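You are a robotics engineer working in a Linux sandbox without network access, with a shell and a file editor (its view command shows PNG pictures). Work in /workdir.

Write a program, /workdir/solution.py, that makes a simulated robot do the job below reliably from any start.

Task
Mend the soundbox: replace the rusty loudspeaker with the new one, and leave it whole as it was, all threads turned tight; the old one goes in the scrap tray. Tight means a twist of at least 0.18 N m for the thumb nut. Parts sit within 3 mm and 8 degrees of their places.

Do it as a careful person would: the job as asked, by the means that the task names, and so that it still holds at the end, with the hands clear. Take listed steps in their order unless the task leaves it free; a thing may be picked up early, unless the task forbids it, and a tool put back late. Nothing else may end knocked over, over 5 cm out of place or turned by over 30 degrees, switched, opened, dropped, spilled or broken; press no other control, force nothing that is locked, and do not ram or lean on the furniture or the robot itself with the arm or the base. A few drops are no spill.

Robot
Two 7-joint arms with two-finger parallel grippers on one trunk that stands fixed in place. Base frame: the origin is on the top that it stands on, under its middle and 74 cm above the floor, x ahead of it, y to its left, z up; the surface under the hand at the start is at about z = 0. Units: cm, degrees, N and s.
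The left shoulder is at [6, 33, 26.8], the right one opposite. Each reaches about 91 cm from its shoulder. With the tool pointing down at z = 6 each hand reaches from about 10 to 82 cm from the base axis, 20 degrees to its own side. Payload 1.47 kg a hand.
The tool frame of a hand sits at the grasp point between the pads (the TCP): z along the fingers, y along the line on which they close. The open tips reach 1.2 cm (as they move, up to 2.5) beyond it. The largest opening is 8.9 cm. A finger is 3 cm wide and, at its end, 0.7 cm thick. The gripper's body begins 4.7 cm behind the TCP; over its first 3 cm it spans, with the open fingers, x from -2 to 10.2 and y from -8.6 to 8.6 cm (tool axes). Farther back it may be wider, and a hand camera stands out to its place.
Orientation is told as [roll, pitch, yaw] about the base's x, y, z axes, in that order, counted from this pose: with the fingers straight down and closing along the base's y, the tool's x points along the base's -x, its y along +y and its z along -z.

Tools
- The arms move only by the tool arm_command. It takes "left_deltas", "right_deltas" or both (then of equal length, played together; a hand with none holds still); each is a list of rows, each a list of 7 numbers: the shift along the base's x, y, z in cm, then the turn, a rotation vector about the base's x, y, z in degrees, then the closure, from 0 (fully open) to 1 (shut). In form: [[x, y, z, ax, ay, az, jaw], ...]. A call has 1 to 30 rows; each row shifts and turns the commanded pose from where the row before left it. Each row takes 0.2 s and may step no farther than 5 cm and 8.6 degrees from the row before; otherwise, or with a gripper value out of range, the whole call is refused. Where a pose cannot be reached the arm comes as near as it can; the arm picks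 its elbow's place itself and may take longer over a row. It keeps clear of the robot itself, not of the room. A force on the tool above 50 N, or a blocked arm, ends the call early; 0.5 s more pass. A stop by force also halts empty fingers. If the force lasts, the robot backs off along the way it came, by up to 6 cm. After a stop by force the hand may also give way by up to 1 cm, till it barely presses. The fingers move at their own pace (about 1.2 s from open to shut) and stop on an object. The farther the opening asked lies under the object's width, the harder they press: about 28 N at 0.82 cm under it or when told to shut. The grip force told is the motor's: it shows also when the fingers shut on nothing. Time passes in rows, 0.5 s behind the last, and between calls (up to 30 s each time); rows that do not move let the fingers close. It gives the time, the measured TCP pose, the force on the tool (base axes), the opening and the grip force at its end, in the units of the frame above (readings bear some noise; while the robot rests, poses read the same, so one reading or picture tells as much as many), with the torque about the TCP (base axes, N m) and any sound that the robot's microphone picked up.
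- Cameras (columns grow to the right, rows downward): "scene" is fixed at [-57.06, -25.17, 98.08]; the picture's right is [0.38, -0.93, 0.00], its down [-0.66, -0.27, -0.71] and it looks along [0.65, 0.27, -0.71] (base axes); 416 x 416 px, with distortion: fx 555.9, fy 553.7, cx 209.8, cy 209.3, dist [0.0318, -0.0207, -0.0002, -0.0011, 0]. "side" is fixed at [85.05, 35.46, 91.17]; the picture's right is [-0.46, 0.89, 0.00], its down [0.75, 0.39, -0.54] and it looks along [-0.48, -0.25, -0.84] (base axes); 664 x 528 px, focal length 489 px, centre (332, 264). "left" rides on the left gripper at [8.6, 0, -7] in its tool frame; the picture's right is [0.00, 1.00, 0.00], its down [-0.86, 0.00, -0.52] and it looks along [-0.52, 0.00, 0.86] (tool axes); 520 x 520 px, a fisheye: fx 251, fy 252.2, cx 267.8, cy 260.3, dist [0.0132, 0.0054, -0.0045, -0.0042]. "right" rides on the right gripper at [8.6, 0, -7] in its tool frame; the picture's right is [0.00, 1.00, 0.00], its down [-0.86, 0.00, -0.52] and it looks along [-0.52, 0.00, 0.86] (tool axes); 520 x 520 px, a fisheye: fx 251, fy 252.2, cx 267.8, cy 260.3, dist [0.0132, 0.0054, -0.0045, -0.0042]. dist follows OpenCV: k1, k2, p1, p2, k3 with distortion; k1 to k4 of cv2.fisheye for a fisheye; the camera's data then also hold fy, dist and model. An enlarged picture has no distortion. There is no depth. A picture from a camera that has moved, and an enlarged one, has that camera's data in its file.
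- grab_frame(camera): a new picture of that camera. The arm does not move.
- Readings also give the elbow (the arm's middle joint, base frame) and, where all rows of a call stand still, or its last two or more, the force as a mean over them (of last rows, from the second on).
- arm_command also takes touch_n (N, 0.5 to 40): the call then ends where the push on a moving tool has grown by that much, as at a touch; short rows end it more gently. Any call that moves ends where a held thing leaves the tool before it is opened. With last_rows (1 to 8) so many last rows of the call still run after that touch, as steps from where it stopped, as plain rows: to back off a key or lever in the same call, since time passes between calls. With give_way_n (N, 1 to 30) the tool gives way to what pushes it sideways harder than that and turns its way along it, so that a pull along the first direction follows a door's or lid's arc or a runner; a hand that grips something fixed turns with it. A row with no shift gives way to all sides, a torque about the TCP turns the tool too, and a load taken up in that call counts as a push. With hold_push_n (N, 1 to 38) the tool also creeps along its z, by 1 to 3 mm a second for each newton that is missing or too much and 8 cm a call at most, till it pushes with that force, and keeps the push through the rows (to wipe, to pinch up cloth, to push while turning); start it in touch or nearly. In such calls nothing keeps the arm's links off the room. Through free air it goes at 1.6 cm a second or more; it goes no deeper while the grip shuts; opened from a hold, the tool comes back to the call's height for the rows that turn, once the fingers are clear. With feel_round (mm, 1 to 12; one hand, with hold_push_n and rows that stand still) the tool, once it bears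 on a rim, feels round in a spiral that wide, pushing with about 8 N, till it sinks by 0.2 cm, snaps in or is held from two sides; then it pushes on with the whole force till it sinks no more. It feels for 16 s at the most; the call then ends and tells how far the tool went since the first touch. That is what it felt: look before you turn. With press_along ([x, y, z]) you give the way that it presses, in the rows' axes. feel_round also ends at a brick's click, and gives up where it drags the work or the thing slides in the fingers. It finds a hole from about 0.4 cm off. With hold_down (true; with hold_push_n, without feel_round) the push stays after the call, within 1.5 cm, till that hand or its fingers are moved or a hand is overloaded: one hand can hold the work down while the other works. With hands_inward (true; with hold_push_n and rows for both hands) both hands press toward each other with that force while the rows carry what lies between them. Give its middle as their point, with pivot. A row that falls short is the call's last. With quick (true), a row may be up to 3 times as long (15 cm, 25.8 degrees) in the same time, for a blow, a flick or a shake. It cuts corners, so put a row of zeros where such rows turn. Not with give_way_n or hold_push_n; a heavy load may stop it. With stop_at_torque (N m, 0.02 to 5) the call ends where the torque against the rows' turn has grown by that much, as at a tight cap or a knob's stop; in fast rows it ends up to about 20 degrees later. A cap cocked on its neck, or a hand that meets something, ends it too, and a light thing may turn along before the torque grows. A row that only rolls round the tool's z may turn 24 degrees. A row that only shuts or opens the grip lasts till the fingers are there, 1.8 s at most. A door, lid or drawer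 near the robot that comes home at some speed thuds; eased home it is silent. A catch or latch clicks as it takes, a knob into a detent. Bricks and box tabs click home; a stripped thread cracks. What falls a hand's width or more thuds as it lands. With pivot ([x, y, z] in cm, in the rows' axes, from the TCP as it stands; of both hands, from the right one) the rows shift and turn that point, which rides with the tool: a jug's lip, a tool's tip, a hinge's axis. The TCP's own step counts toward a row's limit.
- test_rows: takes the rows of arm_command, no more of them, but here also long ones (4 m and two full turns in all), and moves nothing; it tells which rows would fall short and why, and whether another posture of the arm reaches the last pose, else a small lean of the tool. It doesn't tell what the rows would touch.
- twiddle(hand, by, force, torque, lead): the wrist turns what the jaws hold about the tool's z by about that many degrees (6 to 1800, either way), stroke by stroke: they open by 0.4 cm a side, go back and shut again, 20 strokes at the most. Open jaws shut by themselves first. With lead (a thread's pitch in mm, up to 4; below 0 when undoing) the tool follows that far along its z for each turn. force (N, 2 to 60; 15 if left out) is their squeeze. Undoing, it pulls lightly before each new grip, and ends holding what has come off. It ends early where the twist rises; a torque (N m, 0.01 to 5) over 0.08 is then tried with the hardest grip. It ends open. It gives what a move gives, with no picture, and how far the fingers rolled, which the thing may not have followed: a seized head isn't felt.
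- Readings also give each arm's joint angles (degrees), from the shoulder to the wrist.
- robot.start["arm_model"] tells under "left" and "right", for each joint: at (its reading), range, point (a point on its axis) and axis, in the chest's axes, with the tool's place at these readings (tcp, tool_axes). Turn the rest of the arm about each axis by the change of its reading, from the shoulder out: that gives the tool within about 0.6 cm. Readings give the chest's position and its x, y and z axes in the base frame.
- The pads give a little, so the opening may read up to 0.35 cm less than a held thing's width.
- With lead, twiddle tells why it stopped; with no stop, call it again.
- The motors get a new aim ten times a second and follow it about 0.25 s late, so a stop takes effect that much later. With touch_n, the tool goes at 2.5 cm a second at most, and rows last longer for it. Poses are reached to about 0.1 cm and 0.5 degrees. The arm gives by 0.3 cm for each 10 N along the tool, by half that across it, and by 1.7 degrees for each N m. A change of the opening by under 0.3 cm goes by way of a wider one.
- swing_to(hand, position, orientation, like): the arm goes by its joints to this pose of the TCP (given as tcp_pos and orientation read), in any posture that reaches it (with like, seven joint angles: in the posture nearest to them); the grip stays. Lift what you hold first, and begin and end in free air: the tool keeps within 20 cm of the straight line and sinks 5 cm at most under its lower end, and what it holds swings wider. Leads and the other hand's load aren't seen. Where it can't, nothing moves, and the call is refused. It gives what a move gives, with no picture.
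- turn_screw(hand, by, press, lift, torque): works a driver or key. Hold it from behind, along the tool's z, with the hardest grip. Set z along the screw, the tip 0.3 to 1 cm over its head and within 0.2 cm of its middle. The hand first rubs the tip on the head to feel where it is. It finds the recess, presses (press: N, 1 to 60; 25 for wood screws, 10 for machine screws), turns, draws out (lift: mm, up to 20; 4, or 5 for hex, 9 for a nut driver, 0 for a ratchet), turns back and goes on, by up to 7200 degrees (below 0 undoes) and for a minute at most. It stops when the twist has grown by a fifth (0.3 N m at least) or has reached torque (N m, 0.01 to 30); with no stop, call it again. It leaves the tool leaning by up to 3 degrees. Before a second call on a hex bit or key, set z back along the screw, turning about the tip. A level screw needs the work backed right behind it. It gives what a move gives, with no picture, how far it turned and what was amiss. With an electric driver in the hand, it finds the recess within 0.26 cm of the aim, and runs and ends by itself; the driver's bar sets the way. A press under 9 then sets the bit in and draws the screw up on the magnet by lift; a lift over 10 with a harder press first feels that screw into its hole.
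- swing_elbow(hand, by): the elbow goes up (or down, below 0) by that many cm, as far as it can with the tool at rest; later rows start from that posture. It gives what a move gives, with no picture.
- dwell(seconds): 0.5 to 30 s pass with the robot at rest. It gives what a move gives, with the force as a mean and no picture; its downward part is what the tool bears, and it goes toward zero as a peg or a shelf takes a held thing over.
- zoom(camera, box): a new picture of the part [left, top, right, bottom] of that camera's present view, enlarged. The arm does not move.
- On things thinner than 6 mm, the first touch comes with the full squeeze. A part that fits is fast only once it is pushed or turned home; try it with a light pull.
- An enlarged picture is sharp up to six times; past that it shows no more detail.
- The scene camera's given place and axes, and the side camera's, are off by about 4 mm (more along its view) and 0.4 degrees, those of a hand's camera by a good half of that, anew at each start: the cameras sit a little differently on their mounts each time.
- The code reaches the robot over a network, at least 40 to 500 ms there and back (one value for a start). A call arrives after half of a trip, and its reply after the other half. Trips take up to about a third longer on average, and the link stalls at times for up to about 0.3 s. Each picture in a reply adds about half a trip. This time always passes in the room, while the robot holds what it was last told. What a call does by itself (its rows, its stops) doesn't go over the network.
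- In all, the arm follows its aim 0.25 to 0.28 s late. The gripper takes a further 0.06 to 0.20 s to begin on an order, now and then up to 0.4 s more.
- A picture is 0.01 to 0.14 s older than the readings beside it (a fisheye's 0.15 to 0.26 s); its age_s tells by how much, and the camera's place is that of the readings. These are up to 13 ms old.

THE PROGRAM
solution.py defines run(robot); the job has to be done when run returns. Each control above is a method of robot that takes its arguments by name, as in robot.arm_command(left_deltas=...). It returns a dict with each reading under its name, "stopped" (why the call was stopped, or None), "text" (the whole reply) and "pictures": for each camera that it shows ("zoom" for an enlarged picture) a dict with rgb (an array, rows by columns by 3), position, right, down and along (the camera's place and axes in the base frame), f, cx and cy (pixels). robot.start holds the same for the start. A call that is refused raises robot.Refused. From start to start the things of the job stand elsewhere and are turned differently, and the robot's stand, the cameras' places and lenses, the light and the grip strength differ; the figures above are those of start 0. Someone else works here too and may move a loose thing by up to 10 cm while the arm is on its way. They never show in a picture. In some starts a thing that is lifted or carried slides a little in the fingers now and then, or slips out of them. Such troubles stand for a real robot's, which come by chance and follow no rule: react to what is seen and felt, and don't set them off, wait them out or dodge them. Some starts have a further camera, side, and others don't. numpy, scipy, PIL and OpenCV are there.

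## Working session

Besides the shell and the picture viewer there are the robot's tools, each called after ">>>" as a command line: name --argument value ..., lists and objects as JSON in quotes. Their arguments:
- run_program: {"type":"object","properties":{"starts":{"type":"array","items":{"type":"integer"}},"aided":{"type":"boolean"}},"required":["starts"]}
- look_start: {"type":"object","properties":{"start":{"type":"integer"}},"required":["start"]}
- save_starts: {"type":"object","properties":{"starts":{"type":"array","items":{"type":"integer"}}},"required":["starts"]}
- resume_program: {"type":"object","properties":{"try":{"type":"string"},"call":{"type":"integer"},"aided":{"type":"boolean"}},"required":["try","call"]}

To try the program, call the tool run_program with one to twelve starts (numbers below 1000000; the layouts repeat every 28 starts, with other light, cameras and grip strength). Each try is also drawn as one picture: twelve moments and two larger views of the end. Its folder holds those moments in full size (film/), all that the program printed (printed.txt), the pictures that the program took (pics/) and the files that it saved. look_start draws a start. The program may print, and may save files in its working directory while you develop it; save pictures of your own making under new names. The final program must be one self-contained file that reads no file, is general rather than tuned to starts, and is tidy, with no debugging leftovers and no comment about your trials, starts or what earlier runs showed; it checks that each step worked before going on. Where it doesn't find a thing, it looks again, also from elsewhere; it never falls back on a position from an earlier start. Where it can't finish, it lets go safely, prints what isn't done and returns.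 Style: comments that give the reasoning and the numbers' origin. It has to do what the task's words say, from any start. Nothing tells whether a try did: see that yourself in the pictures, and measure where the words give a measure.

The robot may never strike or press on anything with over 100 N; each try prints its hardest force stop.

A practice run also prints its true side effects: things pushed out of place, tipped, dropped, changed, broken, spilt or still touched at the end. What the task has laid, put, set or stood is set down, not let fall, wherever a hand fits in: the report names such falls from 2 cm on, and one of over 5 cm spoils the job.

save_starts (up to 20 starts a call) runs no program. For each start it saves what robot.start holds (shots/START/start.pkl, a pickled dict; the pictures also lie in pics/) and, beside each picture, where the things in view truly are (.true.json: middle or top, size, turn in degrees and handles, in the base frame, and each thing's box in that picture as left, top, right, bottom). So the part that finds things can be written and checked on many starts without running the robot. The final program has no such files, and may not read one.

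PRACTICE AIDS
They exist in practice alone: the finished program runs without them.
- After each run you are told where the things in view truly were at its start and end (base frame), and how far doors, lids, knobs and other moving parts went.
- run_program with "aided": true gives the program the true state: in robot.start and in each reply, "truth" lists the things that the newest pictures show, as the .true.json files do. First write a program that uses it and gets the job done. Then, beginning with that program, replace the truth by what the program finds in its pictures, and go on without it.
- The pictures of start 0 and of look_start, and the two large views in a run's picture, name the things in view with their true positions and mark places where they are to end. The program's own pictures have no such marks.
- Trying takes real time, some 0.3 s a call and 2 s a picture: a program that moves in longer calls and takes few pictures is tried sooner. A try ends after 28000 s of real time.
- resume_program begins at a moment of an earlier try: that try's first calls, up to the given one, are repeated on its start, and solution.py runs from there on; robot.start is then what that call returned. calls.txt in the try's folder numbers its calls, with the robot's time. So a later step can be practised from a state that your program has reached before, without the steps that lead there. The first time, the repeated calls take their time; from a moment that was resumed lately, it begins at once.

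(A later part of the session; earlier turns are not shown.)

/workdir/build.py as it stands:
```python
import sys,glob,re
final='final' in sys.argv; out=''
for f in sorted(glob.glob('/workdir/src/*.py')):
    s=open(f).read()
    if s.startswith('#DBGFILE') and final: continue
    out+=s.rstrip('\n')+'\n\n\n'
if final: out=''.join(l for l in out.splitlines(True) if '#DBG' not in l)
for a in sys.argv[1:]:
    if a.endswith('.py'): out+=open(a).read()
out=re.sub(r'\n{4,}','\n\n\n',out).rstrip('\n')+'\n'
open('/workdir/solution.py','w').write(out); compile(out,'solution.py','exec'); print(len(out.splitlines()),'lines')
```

>>> run_program --starts '[16,17,18,19,20,21,22,23]' --aided true

```text
start 16: the program crashed; ended at 497 s after 104 calls; force stops 0; side effects: pod cover is still touched; picture: runs/023_start16/film.png
truly, at the start (base frame, cm): speaker panel middle [42.1, 7.2, 4.5], turned -135.0 degrees; new loudspeaker middle [58.5, 31.0, 1.6], turned 40.0 degrees; rear cover middle [42.1, 7.2, 5.7], turned -135.0 degrees; thumb nut middle [46.2, 11.4, 8.0], turned -135.0 degrees; thumb nut middle [38.0, 3.0, 8.0], turned -135.0 degrees; pod scrap top [21.3, -7.4, 0.4], turned -144.0 degrees; spares board middle [42.4, 33.3, 0.8], turned -107.0 degrees; leaflet middle [56.0, -5.9, 13.3], turned -133.0 degrees; scrap tray middle [21.3, -7.4, 1.5], turned -144.0 degrees
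truly, at the end (base frame, cm): speaker panel middle [42.1, 7.2, 4.5], turned -135.0 degrees; new loudspeaker middle [58.5, 31.0, 1.6], turned 40.0 degrees; clamp strap middle [42.1, 7.2, 6.5], turned -134.0 degrees; rear cover middle [28.1, 41.9, 3.8], turned -158.0 degrees; thumb nut middle [30.0, 18.0, 0.8], turned 145.0 degrees; thumb nut middle [22.1, 14.0, 0.8], turned 129.0 degrees; rusty loudspeaker middle [42.1, 7.2, 4.4], turned -135.0 degrees; pod scrap top [21.3, -7.4, 0.4], turned -144.0 degrees; spares board middle [42.4, 33.3, 0.8], turned -107.0 degrees
Traceback (most recent call last):
  File "solution.py", line 1360, in run
    action(part)
    ~~~~~~^^^^^^
  File "solution.py", line 1229, in put_aside
    self.set_down(spots)
    ~~~~~~~~~~~~~^^^^^^^
  File "solution.py", line 1187, in set_down
    arm.move(raised(hand, -0.25), step=0.1, touch_n=2.5)
    ~~~~~~~~^^^^^^^^^^^^^^^^^^^^^^^^^^^^^^^^^^^^^^^^^^^^
  File "solution.py", line 643, in move
    touched = self.play(np.r_[self.rows(goals, step, bulge), np.zeros((1, 6))], **options)
  File "solution.py", line 1418, in play
    if part.corners(self.pose @ self.held)[:, 2].min() + rows[:k, 2].sum() > 3:
                                ^^^^^^^^^
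AttributeError: 'Arm' object has no attribute 'held'

start 17: the program crashed; ended at 493 s after 77 calls; force stops 0; side effects: pod nut1 is still touched; picture: runs/023_start17/film.png
truly, at the start (base frame, cm): speaker panel middle [40.2, 4.5, 4.5], turned -141.0 degrees; new loudspeaker middle [30.4, 18.5, 1.6], turned -134.0 degrees; rear cover middle [40.2, 4.5, 5.7], turned -141.0 degrees; thumb nut middle [44.8, 8.2, 8.0], turned -141.0 degrees; thumb nut middle [35.6, 0.8, 8.0], turned -141.0 degrees; pod scrap top [18.4, -8.1, 0.4], turned -140.0 degrees; leaflet middle [58.0, -5.1, 13.3], turned -135.0 degrees; spares board middle [53.1, 32.2, 0.8], turned -128.0 degrees; scrap tray middle [18.4, -8.1, 1.5], turned -140.0 degrees
truly, at the end (base frame, cm): speaker panel middle [40.2, 4.5, 4.5], turned -141.0 degrees; new loudspeaker middle [30.4, 18.5, 1.6], turned -134.0 degrees; rear cover middle [40.2, 4.6, 5.8], turned -141.0 degrees; thumb nut middle [14.0, 10.0, 0.8], turned -91.0 degrees; thumb nut middle [38.2, 36.0, 12.2], turned -175.0 degrees; pod scrap top [18.4, -8.1, 0.4], turned -140.0 degrees; spares board middle [53.1, 32.2, 0.8], turned -128.0 degrees
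Traceback (most recent call last):
  File "solution.py", line 1360, in run
    action(part)
    ~~~~~~^^^^^^
  File "solution.py", line 1229, in put_aside
    self.set_down(spots)
    ~~~~~~~~~~~~~^^^^^^^
  File "solution.py", line 1186, in set_down
    if not arm.move(at_height(hand, arm.pose[2, 3]), raised(hand, 0.7), step=0.5, touch_n=4):
           ~~~~~~~~^^^^^^^^^^^^^^^^^^^^^^^^^^^^^^^^^^^^^^^^^^^^^^^^^^^^^^^^^^^^^^^^^^^^^^^^^
  File "solution.py", line 643, in move
    touched = self.play(np.r_[self.rows(goals, step, bulge), np.zeros((1, 6))], **options)
  File "solution.py", line 1418, in play
    if part.corners(self.pose @ self.held)[:, 2].min() + rows[:k, 2].sum() > 3:
                                ^^^^^^^^^
AttributeError: 'Arm' object has no attribute 'held'

start 18: the program crashed; ended at 474 s after 93 calls; force stops 0; side effects: pod nut1 is still touched; picture: runs/023_start18/film.png
truly, at the start (base frame, cm): speaker panel middle [16.0, -10.3, 4.5], turned -89.0 degrees; new loudspeaker middle [21.4, 15.6, 2.6], turned -91.0 degrees; rear cover middle [16.0, -10.3, 5.7], turned -89.0 degrees; thumb nut middle [15.9, -4.4, 8.0], turned -89.0 degrees; thumb nut middle [16.1, -16.2, 8.0], turned -89.0 degrees; pod scrap top [37.3, -35.2, 0.4], turned -109.0 degrees; leaflet middle [47.8, 6.0, 13.3], turned -96.0 degrees; scrap tray middle [37.3, -35.2, 1.5], turned -109.0 degrees
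truly, at the end (base frame, cm): speaker panel middle [15.9, -10.3, 4.5], turned -89.0 degrees; new loudspeaker middle [21.4, 15.6, 2.6], turned -91.0 degrees; clamp strap middle [15.9, -10.3, 6.5], turned -88.0 degrees; rear cover middle [15.9, -10.3, 5.8], turned -89.0 degrees; thumb nut middle [30.0, -2.0, 0.8], turned -98.0 degrees; thumb nut middle [16.1, -16.3, 12.2], turned -102.0 degrees; pod scrap top [37.3, -35.2, 0.4], turned -109.0 degrees; scrap tray middle [37.3, -35.2, 1.5], turned -109.0 degrees; leaflet middle [47.8, 6.0, 13.3], turned -96.0 degrees; spares board middle [20.1, 24.5, 0.8], turned -110.0 degrees
Traceback (most recent call last):
  File "solution.py", line 1360, in run
    action(part)
    ~~~~~~^^^^^^
  File "solution.py", line 1229, in put_aside
    self.set_down(spots)
    ~~~~~~~~~~~~~^^^^^^^
  File "solution.py", line 1180, in set_down
    _, hand = self.go([(at_height(hand, self.travel_height()), hand) for hand in hands])
              ~~~~~~~^^^^^^^^^^^^^^^^^^^^^^^^^^^^^^^^^^^^^^^^^^^^^^^^^^^^^^^^^^^^^^^^^^^
  File "solution.py", line 918, in go
    arm.move(*way, bulge=bulge)
    ~~~~~~~~^^^^^^^^^^^^^^^^^^^
  File "solution.py", line 643, in move
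    touched = self.play(np.r_[self.rows(goals, step, bulge), np.zeros((1, 6))], **options)
  File "solution.py", line 1418, in play
    if part.corners(self.pose @ self.held)[:, 2].min() + rows[:k, 2].sum() > 3:
                                ^^^^^^^^^
AttributeError: 'Arm' object has no attribute 'held'

start 19: the program crashed; ended at 247 s after 46 calls; force stops 0; side effects: pod nut0 is still touched; picture: runs/023_start19/film.png
truly, at the start (base frame, cm): speaker panel middle [21.7, 17.0, 4.5], turned -154.0 degrees; new loudspeaker middle [46.4, 29.5, 2.4], turned 98.0 degrees; rear cover middle [21.7, 17.0, 5.7], turned -154.0 degrees; thumb nut middle [27.1, 19.5, 8.0], turned -154.0 degrees; thumb nut middle [16.4, 14.4, 8.0], turned -154.0 degrees; pod scrap top [10.5, -13.1, 0.4], turned -153.0 degrees; leaflet middle [50.9, -3.6, 13.3], turned -139.0 degrees; spares board middle [40.7, 36.0, 0.8], turned -140.0 degrees
truly, at the end (base frame, cm): speaker panel middle [21.7, 17.0, 4.5], turned -154.0 degrees; new loudspeaker middle [46.4, 29.5, 2.4], turned 98.0 degrees; clamp strap middle [21.7, 17.0, 6.5], turned -154.0 degrees; rear cover middle [21.7, 17.0, 5.8], turned -154.0 degrees; thumb nut middle [27.1, 19.6, 12.3], turned -14.0 degrees; thumb nut middle [16.4, 14.4, 8.0], turned -154.0 degrees; pod scrap top [10.5, -13.1, 0.4], turned -153.0 degrees; spares board middle [40.7, 36.0, 0.8], turned -140.0 degrees; leaflet middle [50.9, -3.6, 13.3], turned -139.0 degrees; scrap tray middle [10.5, -13.1, 1.5], turned -153.0 degrees
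Traceback (most recent call last):
  File "solution.py", line 1360, in run
    action(part)
    ~~~~~~^^^^^^
  File "solution.py", line 1229, in put_aside
    self.set_down(spots)
    ~~~~~~~~~~~~~^^^^^^^
  File "solution.py", line 1180, in set_down
    _, hand = self.go([(at_height(hand, self.travel_height()), hand) for hand in hands])
              ~~~~~~~^^^^^^^^^^^^^^^^^^^^^^^^^^^^^^^^^^^^^^^^^^^^^^^^^^^^^^^^^^^^^^^^^^^
  File "solution.py", line 918, in go
    arm.move(*way, bulge=bulge)
    ~~~~~~~~^^^^^^^^^^^^^^^^^^^
  File "solution.py", line 643, in move
    touched = self.play(np.r_[self.rows(goals, step, bulge), np.zeros((1, 6))], **options)
  File "solution.py", line 1418, in play
    if part.corners(self.pose @ self.held)[:, 2].min() + rows[:k, 2].sum() > 3:
                                ^^^^^^^^^
AttributeError: 'Arm' object has no attribute 'held'

start 20: the program crashed; ended at 257 s after 51 calls; force stops 0; side effects: pod nut0 is still touched; picture: runs/023_start20/film.png
truly, at the start (base frame, cm): speaker panel middle [15.4, -11.9, 4.5], turned -94.0 degrees; new loudspeaker middle [15.7, 19.6, 2.5], turned -169.0 degrees; rear cover middle [15.4, -11.9, 5.7], turned -94.0 degrees; thumb nut middle [15.8, -6.0, 8.0], turned -94.0 degrees; thumb nut middle [15.0, -17.8, 8.0], turned -94.0 degrees; pod scrap top [22.0, -47.4, 0.4], turned -60.0 degrees; leaflet middle [39.5, -3.7, 13.3], turned -84.0 degrees; scrap tray middle [22.0, -47.4, 1.5], turned -60.0 degrees; spares board middle [11.9, 12.6, 0.8], turned -104.0 degrees
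truly, at the end (base frame, cm): speaker panel middle [15.3, -11.9, 4.5], turned -94.0 degrees; new loudspeaker middle [15.7, 19.6, 2.5], turned -169.0 degrees; clamp strap middle [15.3, -11.9, 6.5], turned -93.0 degrees; rear cover middle [15.3, -11.9, 5.8], turned -93.0 degrees; thumb nut middle [15.8, -5.9, 12.2], turned -92.0 degrees; thumb nut middle [15.0, -17.8, 8.0], turned -94.0 degrees; pod scrap top [22.0, -47.4, 0.4], turned -60.0 degrees; spares board middle [11.9, 12.6, 0.8], turned -104.0 degrees; leaflet middle [39.5, -3.7, 13.3], turned -84.0 degrees; scrap tray middle [22.0, -47.4, 1.5], turned -60.0 degrees
Traceback (most recent call last):
  File "solution.py", line 1360, in run
    action(part)
    ~~~~~~^^^^^^
  File "solution.py", line 1229, in put_aside
    self.set_down(spots)
    ~~~~~~~~~~~~~^^^^^^^
  File "solution.py", line 1180, in set_down
    _, hand = self.go([(at_height(hand, self.travel_height()), hand) for hand in hands])
              ~~~~~~~^^^^^^^^^^^^^^^^^^^^^^^^^^^^^^^^^^^^^^^^^^^^^^^^^^^^^^^^^^^^^^^^^^^
  File "solution.py", line 918, in go
    arm.move(*way, bulge=bulge)
    ~~~~~~~~^^^^^^^^^^^^^^^^^^^
  File "solution.py", line 643, in move
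    touched = self.play(np.r_[self.rows(goals, step, bulge), np.zeros((1, 6))], **options)
  File "solution.py", line 1418, in play
    if part.corners(self.pose @ self.held)[:, 2].min() + rows[:k, 2].sum() > 3:
                                ^^^^^^^^^
AttributeError: 'Arm' object has no attribute 'held'

start 21: the program crashed; ended at 503 s after 98 calls; force stops 0; side effects: pod cover is still touched; picture: runs/023_start21/film.png
truly, at the start (base frame, cm): speaker panel middle [37.1, 16.8, 4.5], turned -88.0 degrees; new loudspeaker middle [59.4, 40.5, 2.5], turned 178.0 degrees; rear cover middle [37.1, 16.8, 5.7], turned -88.0 degrees; thumb nut middle [36.8, 22.7, 8.0], turned -88.0 degrees; thumb nut middle [37.3, 10.9, 8.0], turned -88.0 degrees; pod scrap top [16.2, -8.0, 0.4], turned -137.0 degrees; leaflet middle [54.0, -6.1, 13.3], turned -135.0 degrees; spares board middle [50.5, 37.1, 0.8], turned -145.0 degrees; scrap tray middle [16.2, -8.0, 1.5], turned -137.0 degrees
truly, at the end (base frame, cm): speaker panel middle [37.0, 16.8, 4.5], turned -88.0 degrees; new loudspeaker middle [59.4, 40.5, 2.5], turned 178.0 degrees; clamp strap middle [37.0, 16.8, 6.5], turned -88.0 degrees; rear cover middle [37.0, 16.8, 5.8], turned -88.0 degrees; thumb nut middle [53.9, 22.0, 0.8], turned -170.0 degrees; thumb nut middle [32.0, 38.0, 0.8], turned -174.0 degrees; rusty loudspeaker middle [37.0, 16.8, 4.4], turned -88.0 degrees; pod scrap top [16.2, -8.0, 0.4], turned -137.0 degrees; spares board middle [50.5, 37.1, 0.8], turned -145.0 degrees; leaflet middle [54.0, -6.1, 13.3], turned -135.0 degrees; scrap tray middle [16.2, -8.0, 1.5], turned -137.0 degrees
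Traceback (most recent call last):
  File "solution.py", line 1360, in run
    action(part)
    ~~~~~~^^^^^^
  File "solution.py", line 1223, in put_aside
    self.take(part)
    ~~~~~~~~~^^^^^^
  File "solution.py", line 1116, in take
    if arm.rise(self.travel_height(), touch_n=15):
       ~~~~~~~~^^^^^^^^^^^^^^^^^^^^^^^^^^^^^^^^^^
  File "solution.py", line 652, in rise
    return by > 0.3 and self.play([[0, 0, by / count, 0, 0, 0]] * count, **options)
                        ~~~~~~~~~^^^^^^^^^^^^^^^^^^^^^^^^^^^^^^^^^^^^^^^^^^^^^^^^^^
  File "solution.py", line 1418, in play
    if part.corners(self.pose @ self.held)[:, 2].min() + rows[:k, 2].sum() > 3:
                                ^^^^^^^^^
AttributeError: 'Arm' object has no attribute 'held'

start 22: the program crashed; ended at 693 s after 76 calls; force stops 0; side effects: pod nut1 is still touched; picture: runs/023_start22/film.png
truly, at the start (base frame, cm): speaker panel middle [48.8, 13.4, 4.5], turned -126.0 degrees; new loudspeaker middle [52.6, 39.4, 2.4], turned -35.0 degrees; rear cover middle [48.8, 13.4, 5.7], turned -126.0 degrees; thumb nut middle [52.2, 18.2, 8.0], turned -126.0 degrees; thumb nut middle [45.3, 8.6, 8.0], turned -126.0 degrees; pod scrap top [24.1, -5.8, 0.4], turned -166.0 degrees; leaflet middle [54.9, -8.1, 13.3], turned -135.0 degrees; spares board middle [50.4, 40.5, 0.8], turned -133.0 degrees; scrap tray middle [24.1, -5.8, 1.5], turned -166.0 degrees
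truly, at the end (base frame, cm): speaker panel middle [48.7, 13.4, 4.5], turned -125.0 degrees; new loudspeaker middle [52.6, 39.4, 2.4], turned -35.0 degrees; rear cover middle [48.6, 13.4, 5.8], turned -125.0 degrees; thumb nut middle [34.1, 21.9, 0.8], turned 167.0 degrees; thumb nut middle [45.2, 8.7, 12.3], turned -54.0 degrees; pod scrap top [24.1, -5.8, 0.4], turned -166.0 degrees; leaflet middle [54.9, -8.1, 13.3], turned -135.0 degrees; scrap tray middle [24.1, -5.8, 1.5], turned -166.0 degrees; spares board middle [50.4, 40.5, 0.8], turned -133.0 degrees
Traceback (most recent call last):
  File "solution.py", line 1360, in run
    action(part)
    ~~~~~~^^^^^^
  File "solution.py", line 1229, in put_aside
    self.set_down(spots)
    ~~~~~~~~~~~~~^^^^^^^
  File "solution.py", line 1180, in set_down
    _, hand = self.go([(at_height(hand, self.travel_height()), hand) for hand in hands])
              ~~~~~~~^^^^^^^^^^^^^^^^^^^^^^^^^^^^^^^^^^^^^^^^^^^^^^^^^^^^^^^^^^^^^^^^^^^
  File "solution.py", line 918, in go
    arm.move(*way, bulge=bulge)
    ~~~~~~~~^^^^^^^^^^^^^^^^^^^
  File "solution.py", line 643, in move
    touched = self.play(np.r_[self.rows(goals, step, bulge), np.zeros((1, 6))], **options)
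  File "solution.py", line 1418, in play
    if part.corners(self.pose @ self.held)[:, 2].min() + rows[:k, 2].sum() > 3:
                                ^^^^^^^^^
AttributeError: 'Arm' object has no attribute 'held'

start 23: the program crashed; ended at 597 s after 82 calls; force stops 0; side effects: pod nut1 is still touched; picture: runs/023_start23/film.png
truly, at the start (base frame, cm): speaker panel middle [37.2, 9.0, 4.5], turned -153.0 degrees; new loudspeaker middle [54.4, 29.2, 1.6], turned 6.0 degrees; rear cover middle [37.2, 9.0, 5.7], turned -153.0 degrees; thumb nut middle [42.5, 11.7, 8.0], turned -153.0 degrees; thumb nut middle [32.0, 6.3, 8.0], turned -153.0 degrees; pod scrap top [18.3, -8.6, 0.4], turned -139.0 degrees; leaflet middle [54.6, -7.3, 13.3], turned -133.0 degrees; spares board middle [52.4, 41.1, 0.8], turned -140.0 degrees; scrap tray middle [18.3, -8.6, 1.5], turned -139.0 degrees
truly, at the end (base frame, cm): speaker panel middle [37.1, 9.0, 4.5], turned -153.0 degrees; new loudspeaker middle [54.4, 29.2, 1.6], turned 6.0 degrees; rear cover middle [37.1, 9.0, 5.8], turned -153.0 degrees; thumb nut middle [29.9, 23.9, 0.8], turned 159.0 degrees; thumb nut middle [38.1, 27.9, 12.2], turned 72.0 degrees; pod scrap top [18.3, -8.6, 0.4], turned -139.0 degrees; spares board middle [52.4, 41.1, 0.8], turned -140.0 degrees; leaflet middle [54.6, -7.3, 13.3], turned -133.0 degrees; scrap tray middle [18.3, -8.6, 1.5], turned -139.0 degrees
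Traceback (most recent call last):
  File "solution.py", line 1360, in run
    action(part)
    ~~~~~~^^^^^^
  File "solution.py", line 1229, in put_aside
    self.set_down(spots)
    ~~~~~~~~~~~~~^^^^^^^
  File "solution.py", line 1186, in set_down
    if not arm.move(at_height(hand, arm.pose[2, 3]), raised(hand, 0.7), step=0.5, touch_n=4):
           ~~~~~~~~^^^^^^^^^^^^^^^^^^^^^^^^^^^^^^^^^^^^^^^^^^^^^^^^^^^^^^^^^^^^^^^^^^^^^^^^^
  File "solution.py", line 643, in move
    touched = self.play(np.r_[self.rows(goals, step, bulge), np.zeros((1, 6))], **options)
  File "solution.py", line 1418, in play
    if part.corners(self.pose @ self.held)[:, 2].min() + rows[:k, 2].sum() > 3:
                                ^^^^^^^^^
AttributeError: 'Arm' object has no attribute 'held'
```

```bash
cd /workdir; sed -i 's/self.pose @ self.held/self.pose @ b.held/g' run_drop.py; python3 build.py run_drop.py; python3 -m pyflakes solution.py 2>/dev/null | head; python3 summ.py 023 | cut -c1-200
```

```text
1432 lines
023_start16 miss  jam 0 rolled [] badfits 0 j3 48 j7 155 F2 cannot 0 slides low
023_start17 miss  jam 0 rolled [] badfits 0 j3 44 j7 150 F1 cannot 0 slides low
023_start18 miss  jam 0 rolled [] badfits 0 j3 54 j7 172 F2 cannot 9 slides low
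023_start19 miss  jam 0 rolled [] badfits 0 j3 51 j7 166 F2 cannot 0 slides low
023_start20 miss  jam 0 rolled [] badfits 0 j3 54 j7 172 F2 cannot 0 slides low
023_start21 miss  jam 0 rolled [] badfits 0 j3 81 j7 172 F2 cannot 0 slides low
023_start22 miss  jam 2 rolled [] badfits 0 j3 52 j7 154 F1 cannot 0 slides low
023_start23 miss  jam 0 rolled [] badfits 0 j3 78 j7 172 F2 cannot 0 slides low
```

>>> run_program --starts '[19,20,21]' --aided true

```text
start 19: the program ran to its end; ended at 1691 s after 556 calls; force stops 0; side effects: none; picture: runs/024_start19/film.png
truly, at the start (base frame, cm): speaker panel middle [21.7, 17.0, 4.5], turned -154.0 degrees; new loudspeaker middle [46.4, 29.5, 2.4], turned 98.0 degrees; rear cover middle [21.7, 17.0, 5.7], turned -154.0 degrees; thumb nut middle [27.1, 19.5, 8.0], turned -154.0 degrees; thumb nut middle [16.4, 14.4, 8.0], turned -154.0 degrees; pod scrap top [10.5, -13.1, 0.4], turned -153.0 degrees; leaflet middle [50.9, -3.6, 13.3], turned -139.0 degrees; spares board middle [40.7, 36.0, 0.8], turned -140.0 degrees
truly, at the end (base frame, cm): speaker panel middle [21.7, 17.1, 4.5], turned -154.0 degrees; new loudspeaker middle [21.7, 17.1, 4.3], turned -154.0 degrees; rear cover middle [21.7, 17.1, 5.7], turned -154.0 degrees; thumb nut middle [27.0, 19.6, 8.0], turned 1.0 degrees; thumb nut middle [16.4, 14.5, 8.0], turned -87.0 degrees; rusty loudspeaker middle [11.3, -12.7, 2.0], turned 27.0 degrees; pod scrap top [10.5, -13.1, 0.4], turned -153.0 degrees; scrap tray middle [10.5, -13.1, 1.5], turned -153.0 degrees; leaflet middle [50.9, -3.6, 13.3], turned -139.0 degrees; spares board middle [40.7, 36.0, 0.8], turned -140.0 degrees
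Trying to take off the thumb nut: injected.
Trying to take off the thumb nut: injected.
Trying to take off the clamp strap: injected.
Trying to fit the new loudspeaker: injected.
Trying to fit the clamp strap: injected.
Trying to fit the rear cover: injected.
The soundbox is mended.

start 20: the program ran to its end; ended at 376 s after 413 calls; force stops 0; side effects: none; picture: runs/024_start20/film.png
truly, at the start (base frame, cm): speaker panel middle [15.4, -11.9, 4.5], turned -94.0 degrees; new loudspeaker middle [15.7, 19.6, 2.5], turned -169.0 degrees; rear cover middle [15.4, -11.9, 5.7], turned -94.0 degrees; thumb nut middle [15.8, -6.0, 8.0], turned -94.0 degrees; thumb nut middle [15.0, -17.8, 8.0], turned -94.0 degrees; pod scrap top [22.0, -47.4, 0.4], turned -60.0 degrees; leaflet middle [39.5, -3.7, 13.3], turned -84.0 degrees; scrap tray middle [22.0, -47.4, 1.5], turned -60.0 degrees; spares board middle [11.9, 12.6, 0.8], turned -104.0 degrees
truly, at the end (base frame, cm): speaker panel middle [15.4, -11.9, 4.5], turned -94.0 degrees; new loudspeaker middle [15.7, 19.6, 2.5], turned -169.0 degrees; rear cover middle [15.3, -11.9, 5.8], turned -93.0 degrees; thumb nut middle [8.5, -8.2, 1.2], turned -125.0 degrees; thumb nut middle [15.0, -17.8, 8.0], turned -94.0 degrees; pod scrap top [22.0, -47.4, 0.4], turned -60.0 degrees; spares board middle [11.9, 12.6, 0.8], turned -104.0 degrees; leaflet middle [39.5, -3.7, 13.3], turned -84.0 degrees
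Trying to take off the thumb nut: injected.
Trying to take off the thumb nut: the place is out of reach.
Trying to take off the thumb nut: the place is out of reach.
Trying to take off the thumb nut: the place is out of reach.
Trying to take off the thumb nut: the place is out of reach.
Trying to take off the thumb nut: the place is out of reach.
Trying to take off the thumb nut: the place is out of reach.
Trying to take off the thumb nut: the place is out of reach.
Not done: take off the thumb nut; take off the thumb nut; take off the rear cover; take off the clamp strap; scrap the rusty loudspeaker; fit the new loudspeaker; fit the clamp strap; fit the rear cover; fit the thumb nut; fit the thumb nut.

start 21: the program ran to its end; ended at 1434 s after 492 calls; force stops 0; side effects: none; picture: runs/024_start21/film.png
truly, at the start (base frame, cm): speaker panel middle [37.1, 16.8, 4.5], turned -88.0 degrees; new loudspeaker middle [59.4, 40.5, 2.5], turned 178.0 degrees; rear cover middle [37.1, 16.8, 5.7], turned -88.0 degrees; thumb nut middle [36.8, 22.7, 8.0], turned -88.0 degrees; thumb nut middle [37.3, 10.9, 8.0], turned -88.0 degrees; pod scrap top [16.2, -8.0, 0.4], turned -137.0 degrees; leaflet middle [54.0, -6.1, 13.3], turned -135.0 degrees; spares board middle [50.5, 37.1, 0.8], turned -145.0 degrees; scrap tray middle [16.2, -8.0, 1.5], turned -137.0 degrees
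truly, at the end (base frame, cm): speaker panel middle [36.8, 17.0, 4.5], turned -89.0 degrees; new loudspeaker middle [36.8, 17.1, 4.3], turned -89.0 degrees; rear cover middle [36.8, 17.0, 5.7], turned -89.0 degrees; thumb nut middle [36.6, 22.9, 8.0], turned 161.0 degrees; thumb nut middle [36.9, 11.1, 8.0], turned 74.0 degrees; rusty loudspeaker middle [16.4, -7.9, 2.0], turned -137.0 degrees; pod scrap top [16.2, -8.0, 0.4], turned -137.0 degrees; spares board middle [50.5, 37.1, 0.8], turned -145.0 degrees; leaflet middle [54.0, -6.1, 13.3], turned -135.0 degrees
Trying to take off the rear cover: injected.
Trying to fit the new loudspeaker: injected.
Trying to fit the thumb nut: injected.
Trying to fit the thumb nut: injected.
Trying to fit the thumb nut: injected.
The soundbox is mended.
```

```bash
cd /workdir; grep -h DROP runs/024_*/log.txt | cut -c1-120; grep -A16 DROP runs/024_start20/log.txt | cut -c1-230 | head -22; grep cannot runs/024_start20/log.txt | awk '{$3=$4=$5=$6="";print}' | cut -c1-210 | sed -E 's/[0-9.]+/N/g' | sort | uniq -c | sort -rn | head -5; python3 summ.py 024 | cut -c1-250
```

```text
DROP nut from 12 v 3 panel [4.77 -3.13] [([27.1, 18.1, 8.4], 48)]
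DROP nut from 10 v 0 panel [17.28 21.85] [([27.9, 44.2, 0.8], 0)]
DROP strap from 10 v 0 panel [0.05 -0.05] [([21.7, 16.9, 6.5], 0)]
DROP loudspeaker from 3 v 0 panel [0.02 -0.11] [([21.7, 16.9, 4.4], 0)]
DROP strap from 11 v 0 panel [-0.05 0.10] [([21.7, 17.0, 6.5], 0)]
DROP cover from 11 v 0 panel [0.06 0.02] [([21.7, 17.0, 5.8], 0)]
DROP nut from 12 v 6 panel [0.13 13.55] [([8.5, -8.2, 1.2], 157)]
DROP cover from 5 v 0 panel [-0.12 -0.02] [([36.9, 16.8, 5.8], 0)]
DROP loudspeaker from 3 v 0 panel [-0.15 -0.01] [([36.8, 16.8, 4.4], 0)]
DROP nut from 9 v 1 panel [5.83 0.03] [([36.9, 22.3, 9.3], 35)]
DROP nut from 9 v 0 panel [-5.93 0.02] [([39.3, 13.8, 8.0], 180)]
DROP nut from 9 v 0 panel [-5.36 -0.03] [([35.6, 13.7, 8.0], 0)]
DROP nut from 12 v 6 panel [0.13 13.55] [([8.5, -8.2, 1.2], 157)]
295 r arm 1  [1.93 -10.82 16.72] [-0.6, -0.8, 6.5] F [0.2, -0.2, -0.4] gap 0.0 j -14 -74  
296 r arm 1  [1.93 -10.82 16.71] [-0.6, -0.8, 6.5] F [0.8, -0.1, 0.0] gap 0.0 j -14 -74  
SETBACK injected
297 r arm 2  [1.91 -10.76 19.59] [-0.6, -0.8, 6.5] F [-0.1, -0.4, -0.5] gap 0.0 j -14 -74  
299 r arm 1  [1.93 -10.74 19.60] [-0.6, -0.8, 6.5] F [0.5, -0.3, -1.5] gap 8.88 j -14 -74  
   fit 17  thumb nut [9.10 -8.26 -0.15] yaw 6.2 tilt 19.5 edges 0.79 col 0.89
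   cannot right [8.26 -7.88 2.44] -20 right hand would fall short: row 7, 8, 9, 10, 11, 12, 13, 14, 15, 16, 17 (row 7: the arm would meet the robot's body; short by 0.4 cm and 7.0 degrees; no clear posture reaches the last pose fr
   cannot right [8.26 -7.88 2.44] -20 right hand would fall short: row 4, 5, 6, 7, 8, 9, 10, 11, 12, 13, 14, 16 (row 4: the arm would meet the robot's body; short by 0.5 cm and 3.0 degrees; no clear posture reaches the last pose f
   cannot right [6.95 -7.98 2.34] -78 right hand would fall short: row 8, 9, 10, 11, 12, 13, 14, 15, 16, 17, 18, 19, 20, 21, 22, 23, 24, 25, 28, 29 (row 8: the arm would meet the robot's body; short by 0.2 cm and 4.0 degrees; no c
   cannot right [6.95 -7.98 2.34] -78 right hand would fall short: row 6, 7, 8, 9, 10, 11, 12, 13, 14, 15, 16, 17, 18, 19, 20, 21, 22, 23, 24, 25, 28, 29 (row 6: the arm would meet the robot's body; short by 0.9 cm and 7.0 degrees
   cannot right [6.95 -7.98 2.34] 102 right hand would fall short: row 3, 4, 5, 6 (row 3: the arm would meet the robot's body; short by 1.4 cm and 7.0 degrees; no clear posture reaches the last pose from here)
   cannot right [6.95 -7.98 2.34] 102 right hand would fall short: row 2, 3, 4 (row 2: the arm would meet the robot's body; short by 2.9 cm and 5.0 degrees; no clear posture reaches the last pose from here)
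   cannot right [7.52 -7.91 2.52] -77 right hand would fall short: row 8, 9, 10, 11, 12, 13, 14, 15, 16, 17, 18, 19, 20, 21, 22, 23, 24, 25, 28, 29 (row 8: the arm would meet the robot's body; short by 0.2 cm and 5.0 degrees; no c
   cannot right [7.52 -7.91 2.52] -77 right hand would fall short: row 6, 7, 8, 9, 10, 11, 12, 13, 14, 15, 16, 17, 18, 19, 20, 21, 22, 28, 29 (row 6: the arm would meet the robot's body; short by 0.9 cm and 7.0 degrees; no clear p
   cannot right [8.26 -7.88 2.44] -49 right hand would fall short: row 7, 8, 9, 10, 11, 12, 13, 14, 15, 16, 17, 18, 19, 20, 21 (row 7: the arm would meet the robot's body; short by 0.3 cm and 6.0 degrees; no clear posture reaches 
   cannot right [8.26 -7.88 2.44] -49 right hand would fall short: row 5, 6, 7, 8, 9, 10, 11, 12, 13, 14, 15, 16, 17, 18, 19, 20, 21 (row 5: the arm would meet the robot's body; short by 1.1 cm and 7.0 degrees; no clear posture re
     42 cannot right     right hand would fall short: row N, N, N, N (row N: the arm would meet the robot's body; short by N cm and N degrees; no clear posture reaches the last pose from here; it does with the tool
     28 cannot right     right hand would fall short: row N, N, N, N, N, N, N, N, N, N, N, N, N, N, N, N, N, N, N, N (row N: the arm would meet the robot's body; short by N cm and N degrees; no cl
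     28 cannot right     right hand would fall short: row N, N, N, N, N, N, N, N, N, N, N (row N: the arm would meet the robot's body; short by N cm and N degrees; no clear posture reaches the last pose fro
     28 cannot right     right hand would fall short: row N, N (row N: the arm would meet the robot's body; short by N cm and N degrees; no clear posture reaches the last pose from here; it does with the tool turne
     28 cannot right     right hand would fall short: row N, N (row N: the arm would meet the robot's body; short by N cm and N degrees; another posture of the arm reaches the last pose)
024_start19 miss  jam 1 rolled [2207, 1, 2252, 6] badfits 21 j3 87 j7 171 F4 cannot 0 slides takenut[0.2,-0.2,-9.6,-18.1] takenut[0.0,-0.3,-1.4,1.5] fit cover[0.1,0.1,-0.9,0.3] low 15nut:0.57/0.97 33nut:0.69/0.92
024_start20 miss  jam 0 rolled [] badfits 0 j3 57 j7 172 F2 cannot 336 slides low
024_start21 miss n jam 0 rolled [2208, 53, 0, 2263, 1] badfits 7 j3 81 j7 173 F9 cannot 0 slides fit nut[-0.6,-0.1,-0.3,0.7] fit nut[0.5,0.1,-0.0,-0.5] low 40lou:0.96/0.65 52lou:0.90/0.64 81pan:0.64/0.83 84nut:0.63/0.97
```

View /workdir/runs/024_start20/film.png

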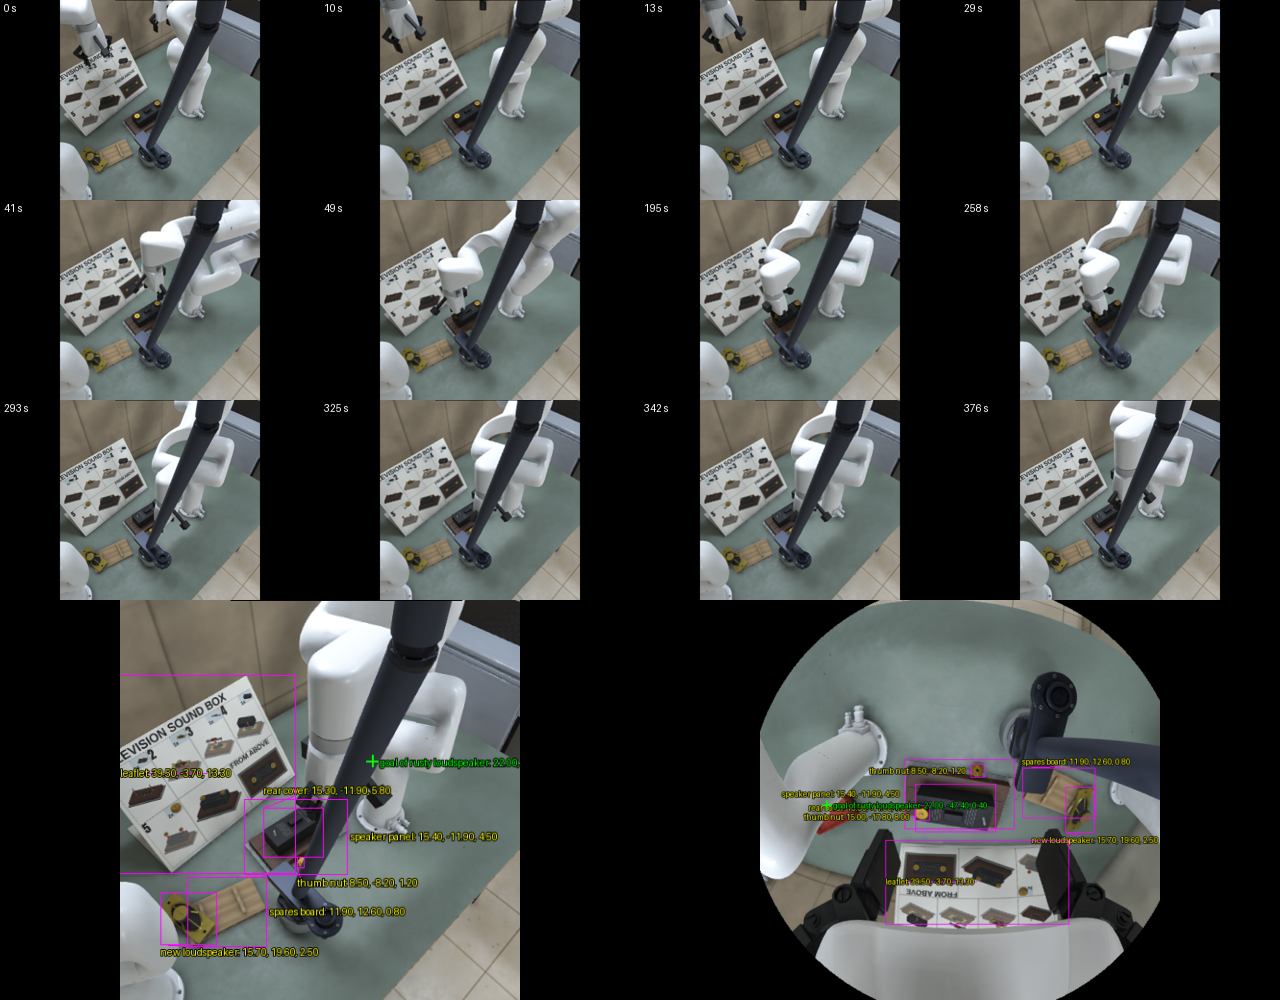

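```bash
cd /workdir && ls && wc -l src/*.py
```

```text
alltruth.py
build.py
cal1.py
cal2.py
col1.py
dev.py
ed.py
explib.py
fd2.py
fd3.py
fitdims.py
fits.py
ls_truth.py
mont.py
nutdim.py
nutfit.py
ortho.py
pics
replay.py
run_begin.py
run_drop.py
runs
rv.py
shots
solution.py
src
start0
summ.py
t_search.py
tile.py
v
  169 src/a_geo.py
  169 src/b_view.py
  161 src/c_things.py
  196 src/d_arm.py
  290 src/e_job.py
  380 src/f_work.py
   32 src/z_dbg.py
 1397 total
```

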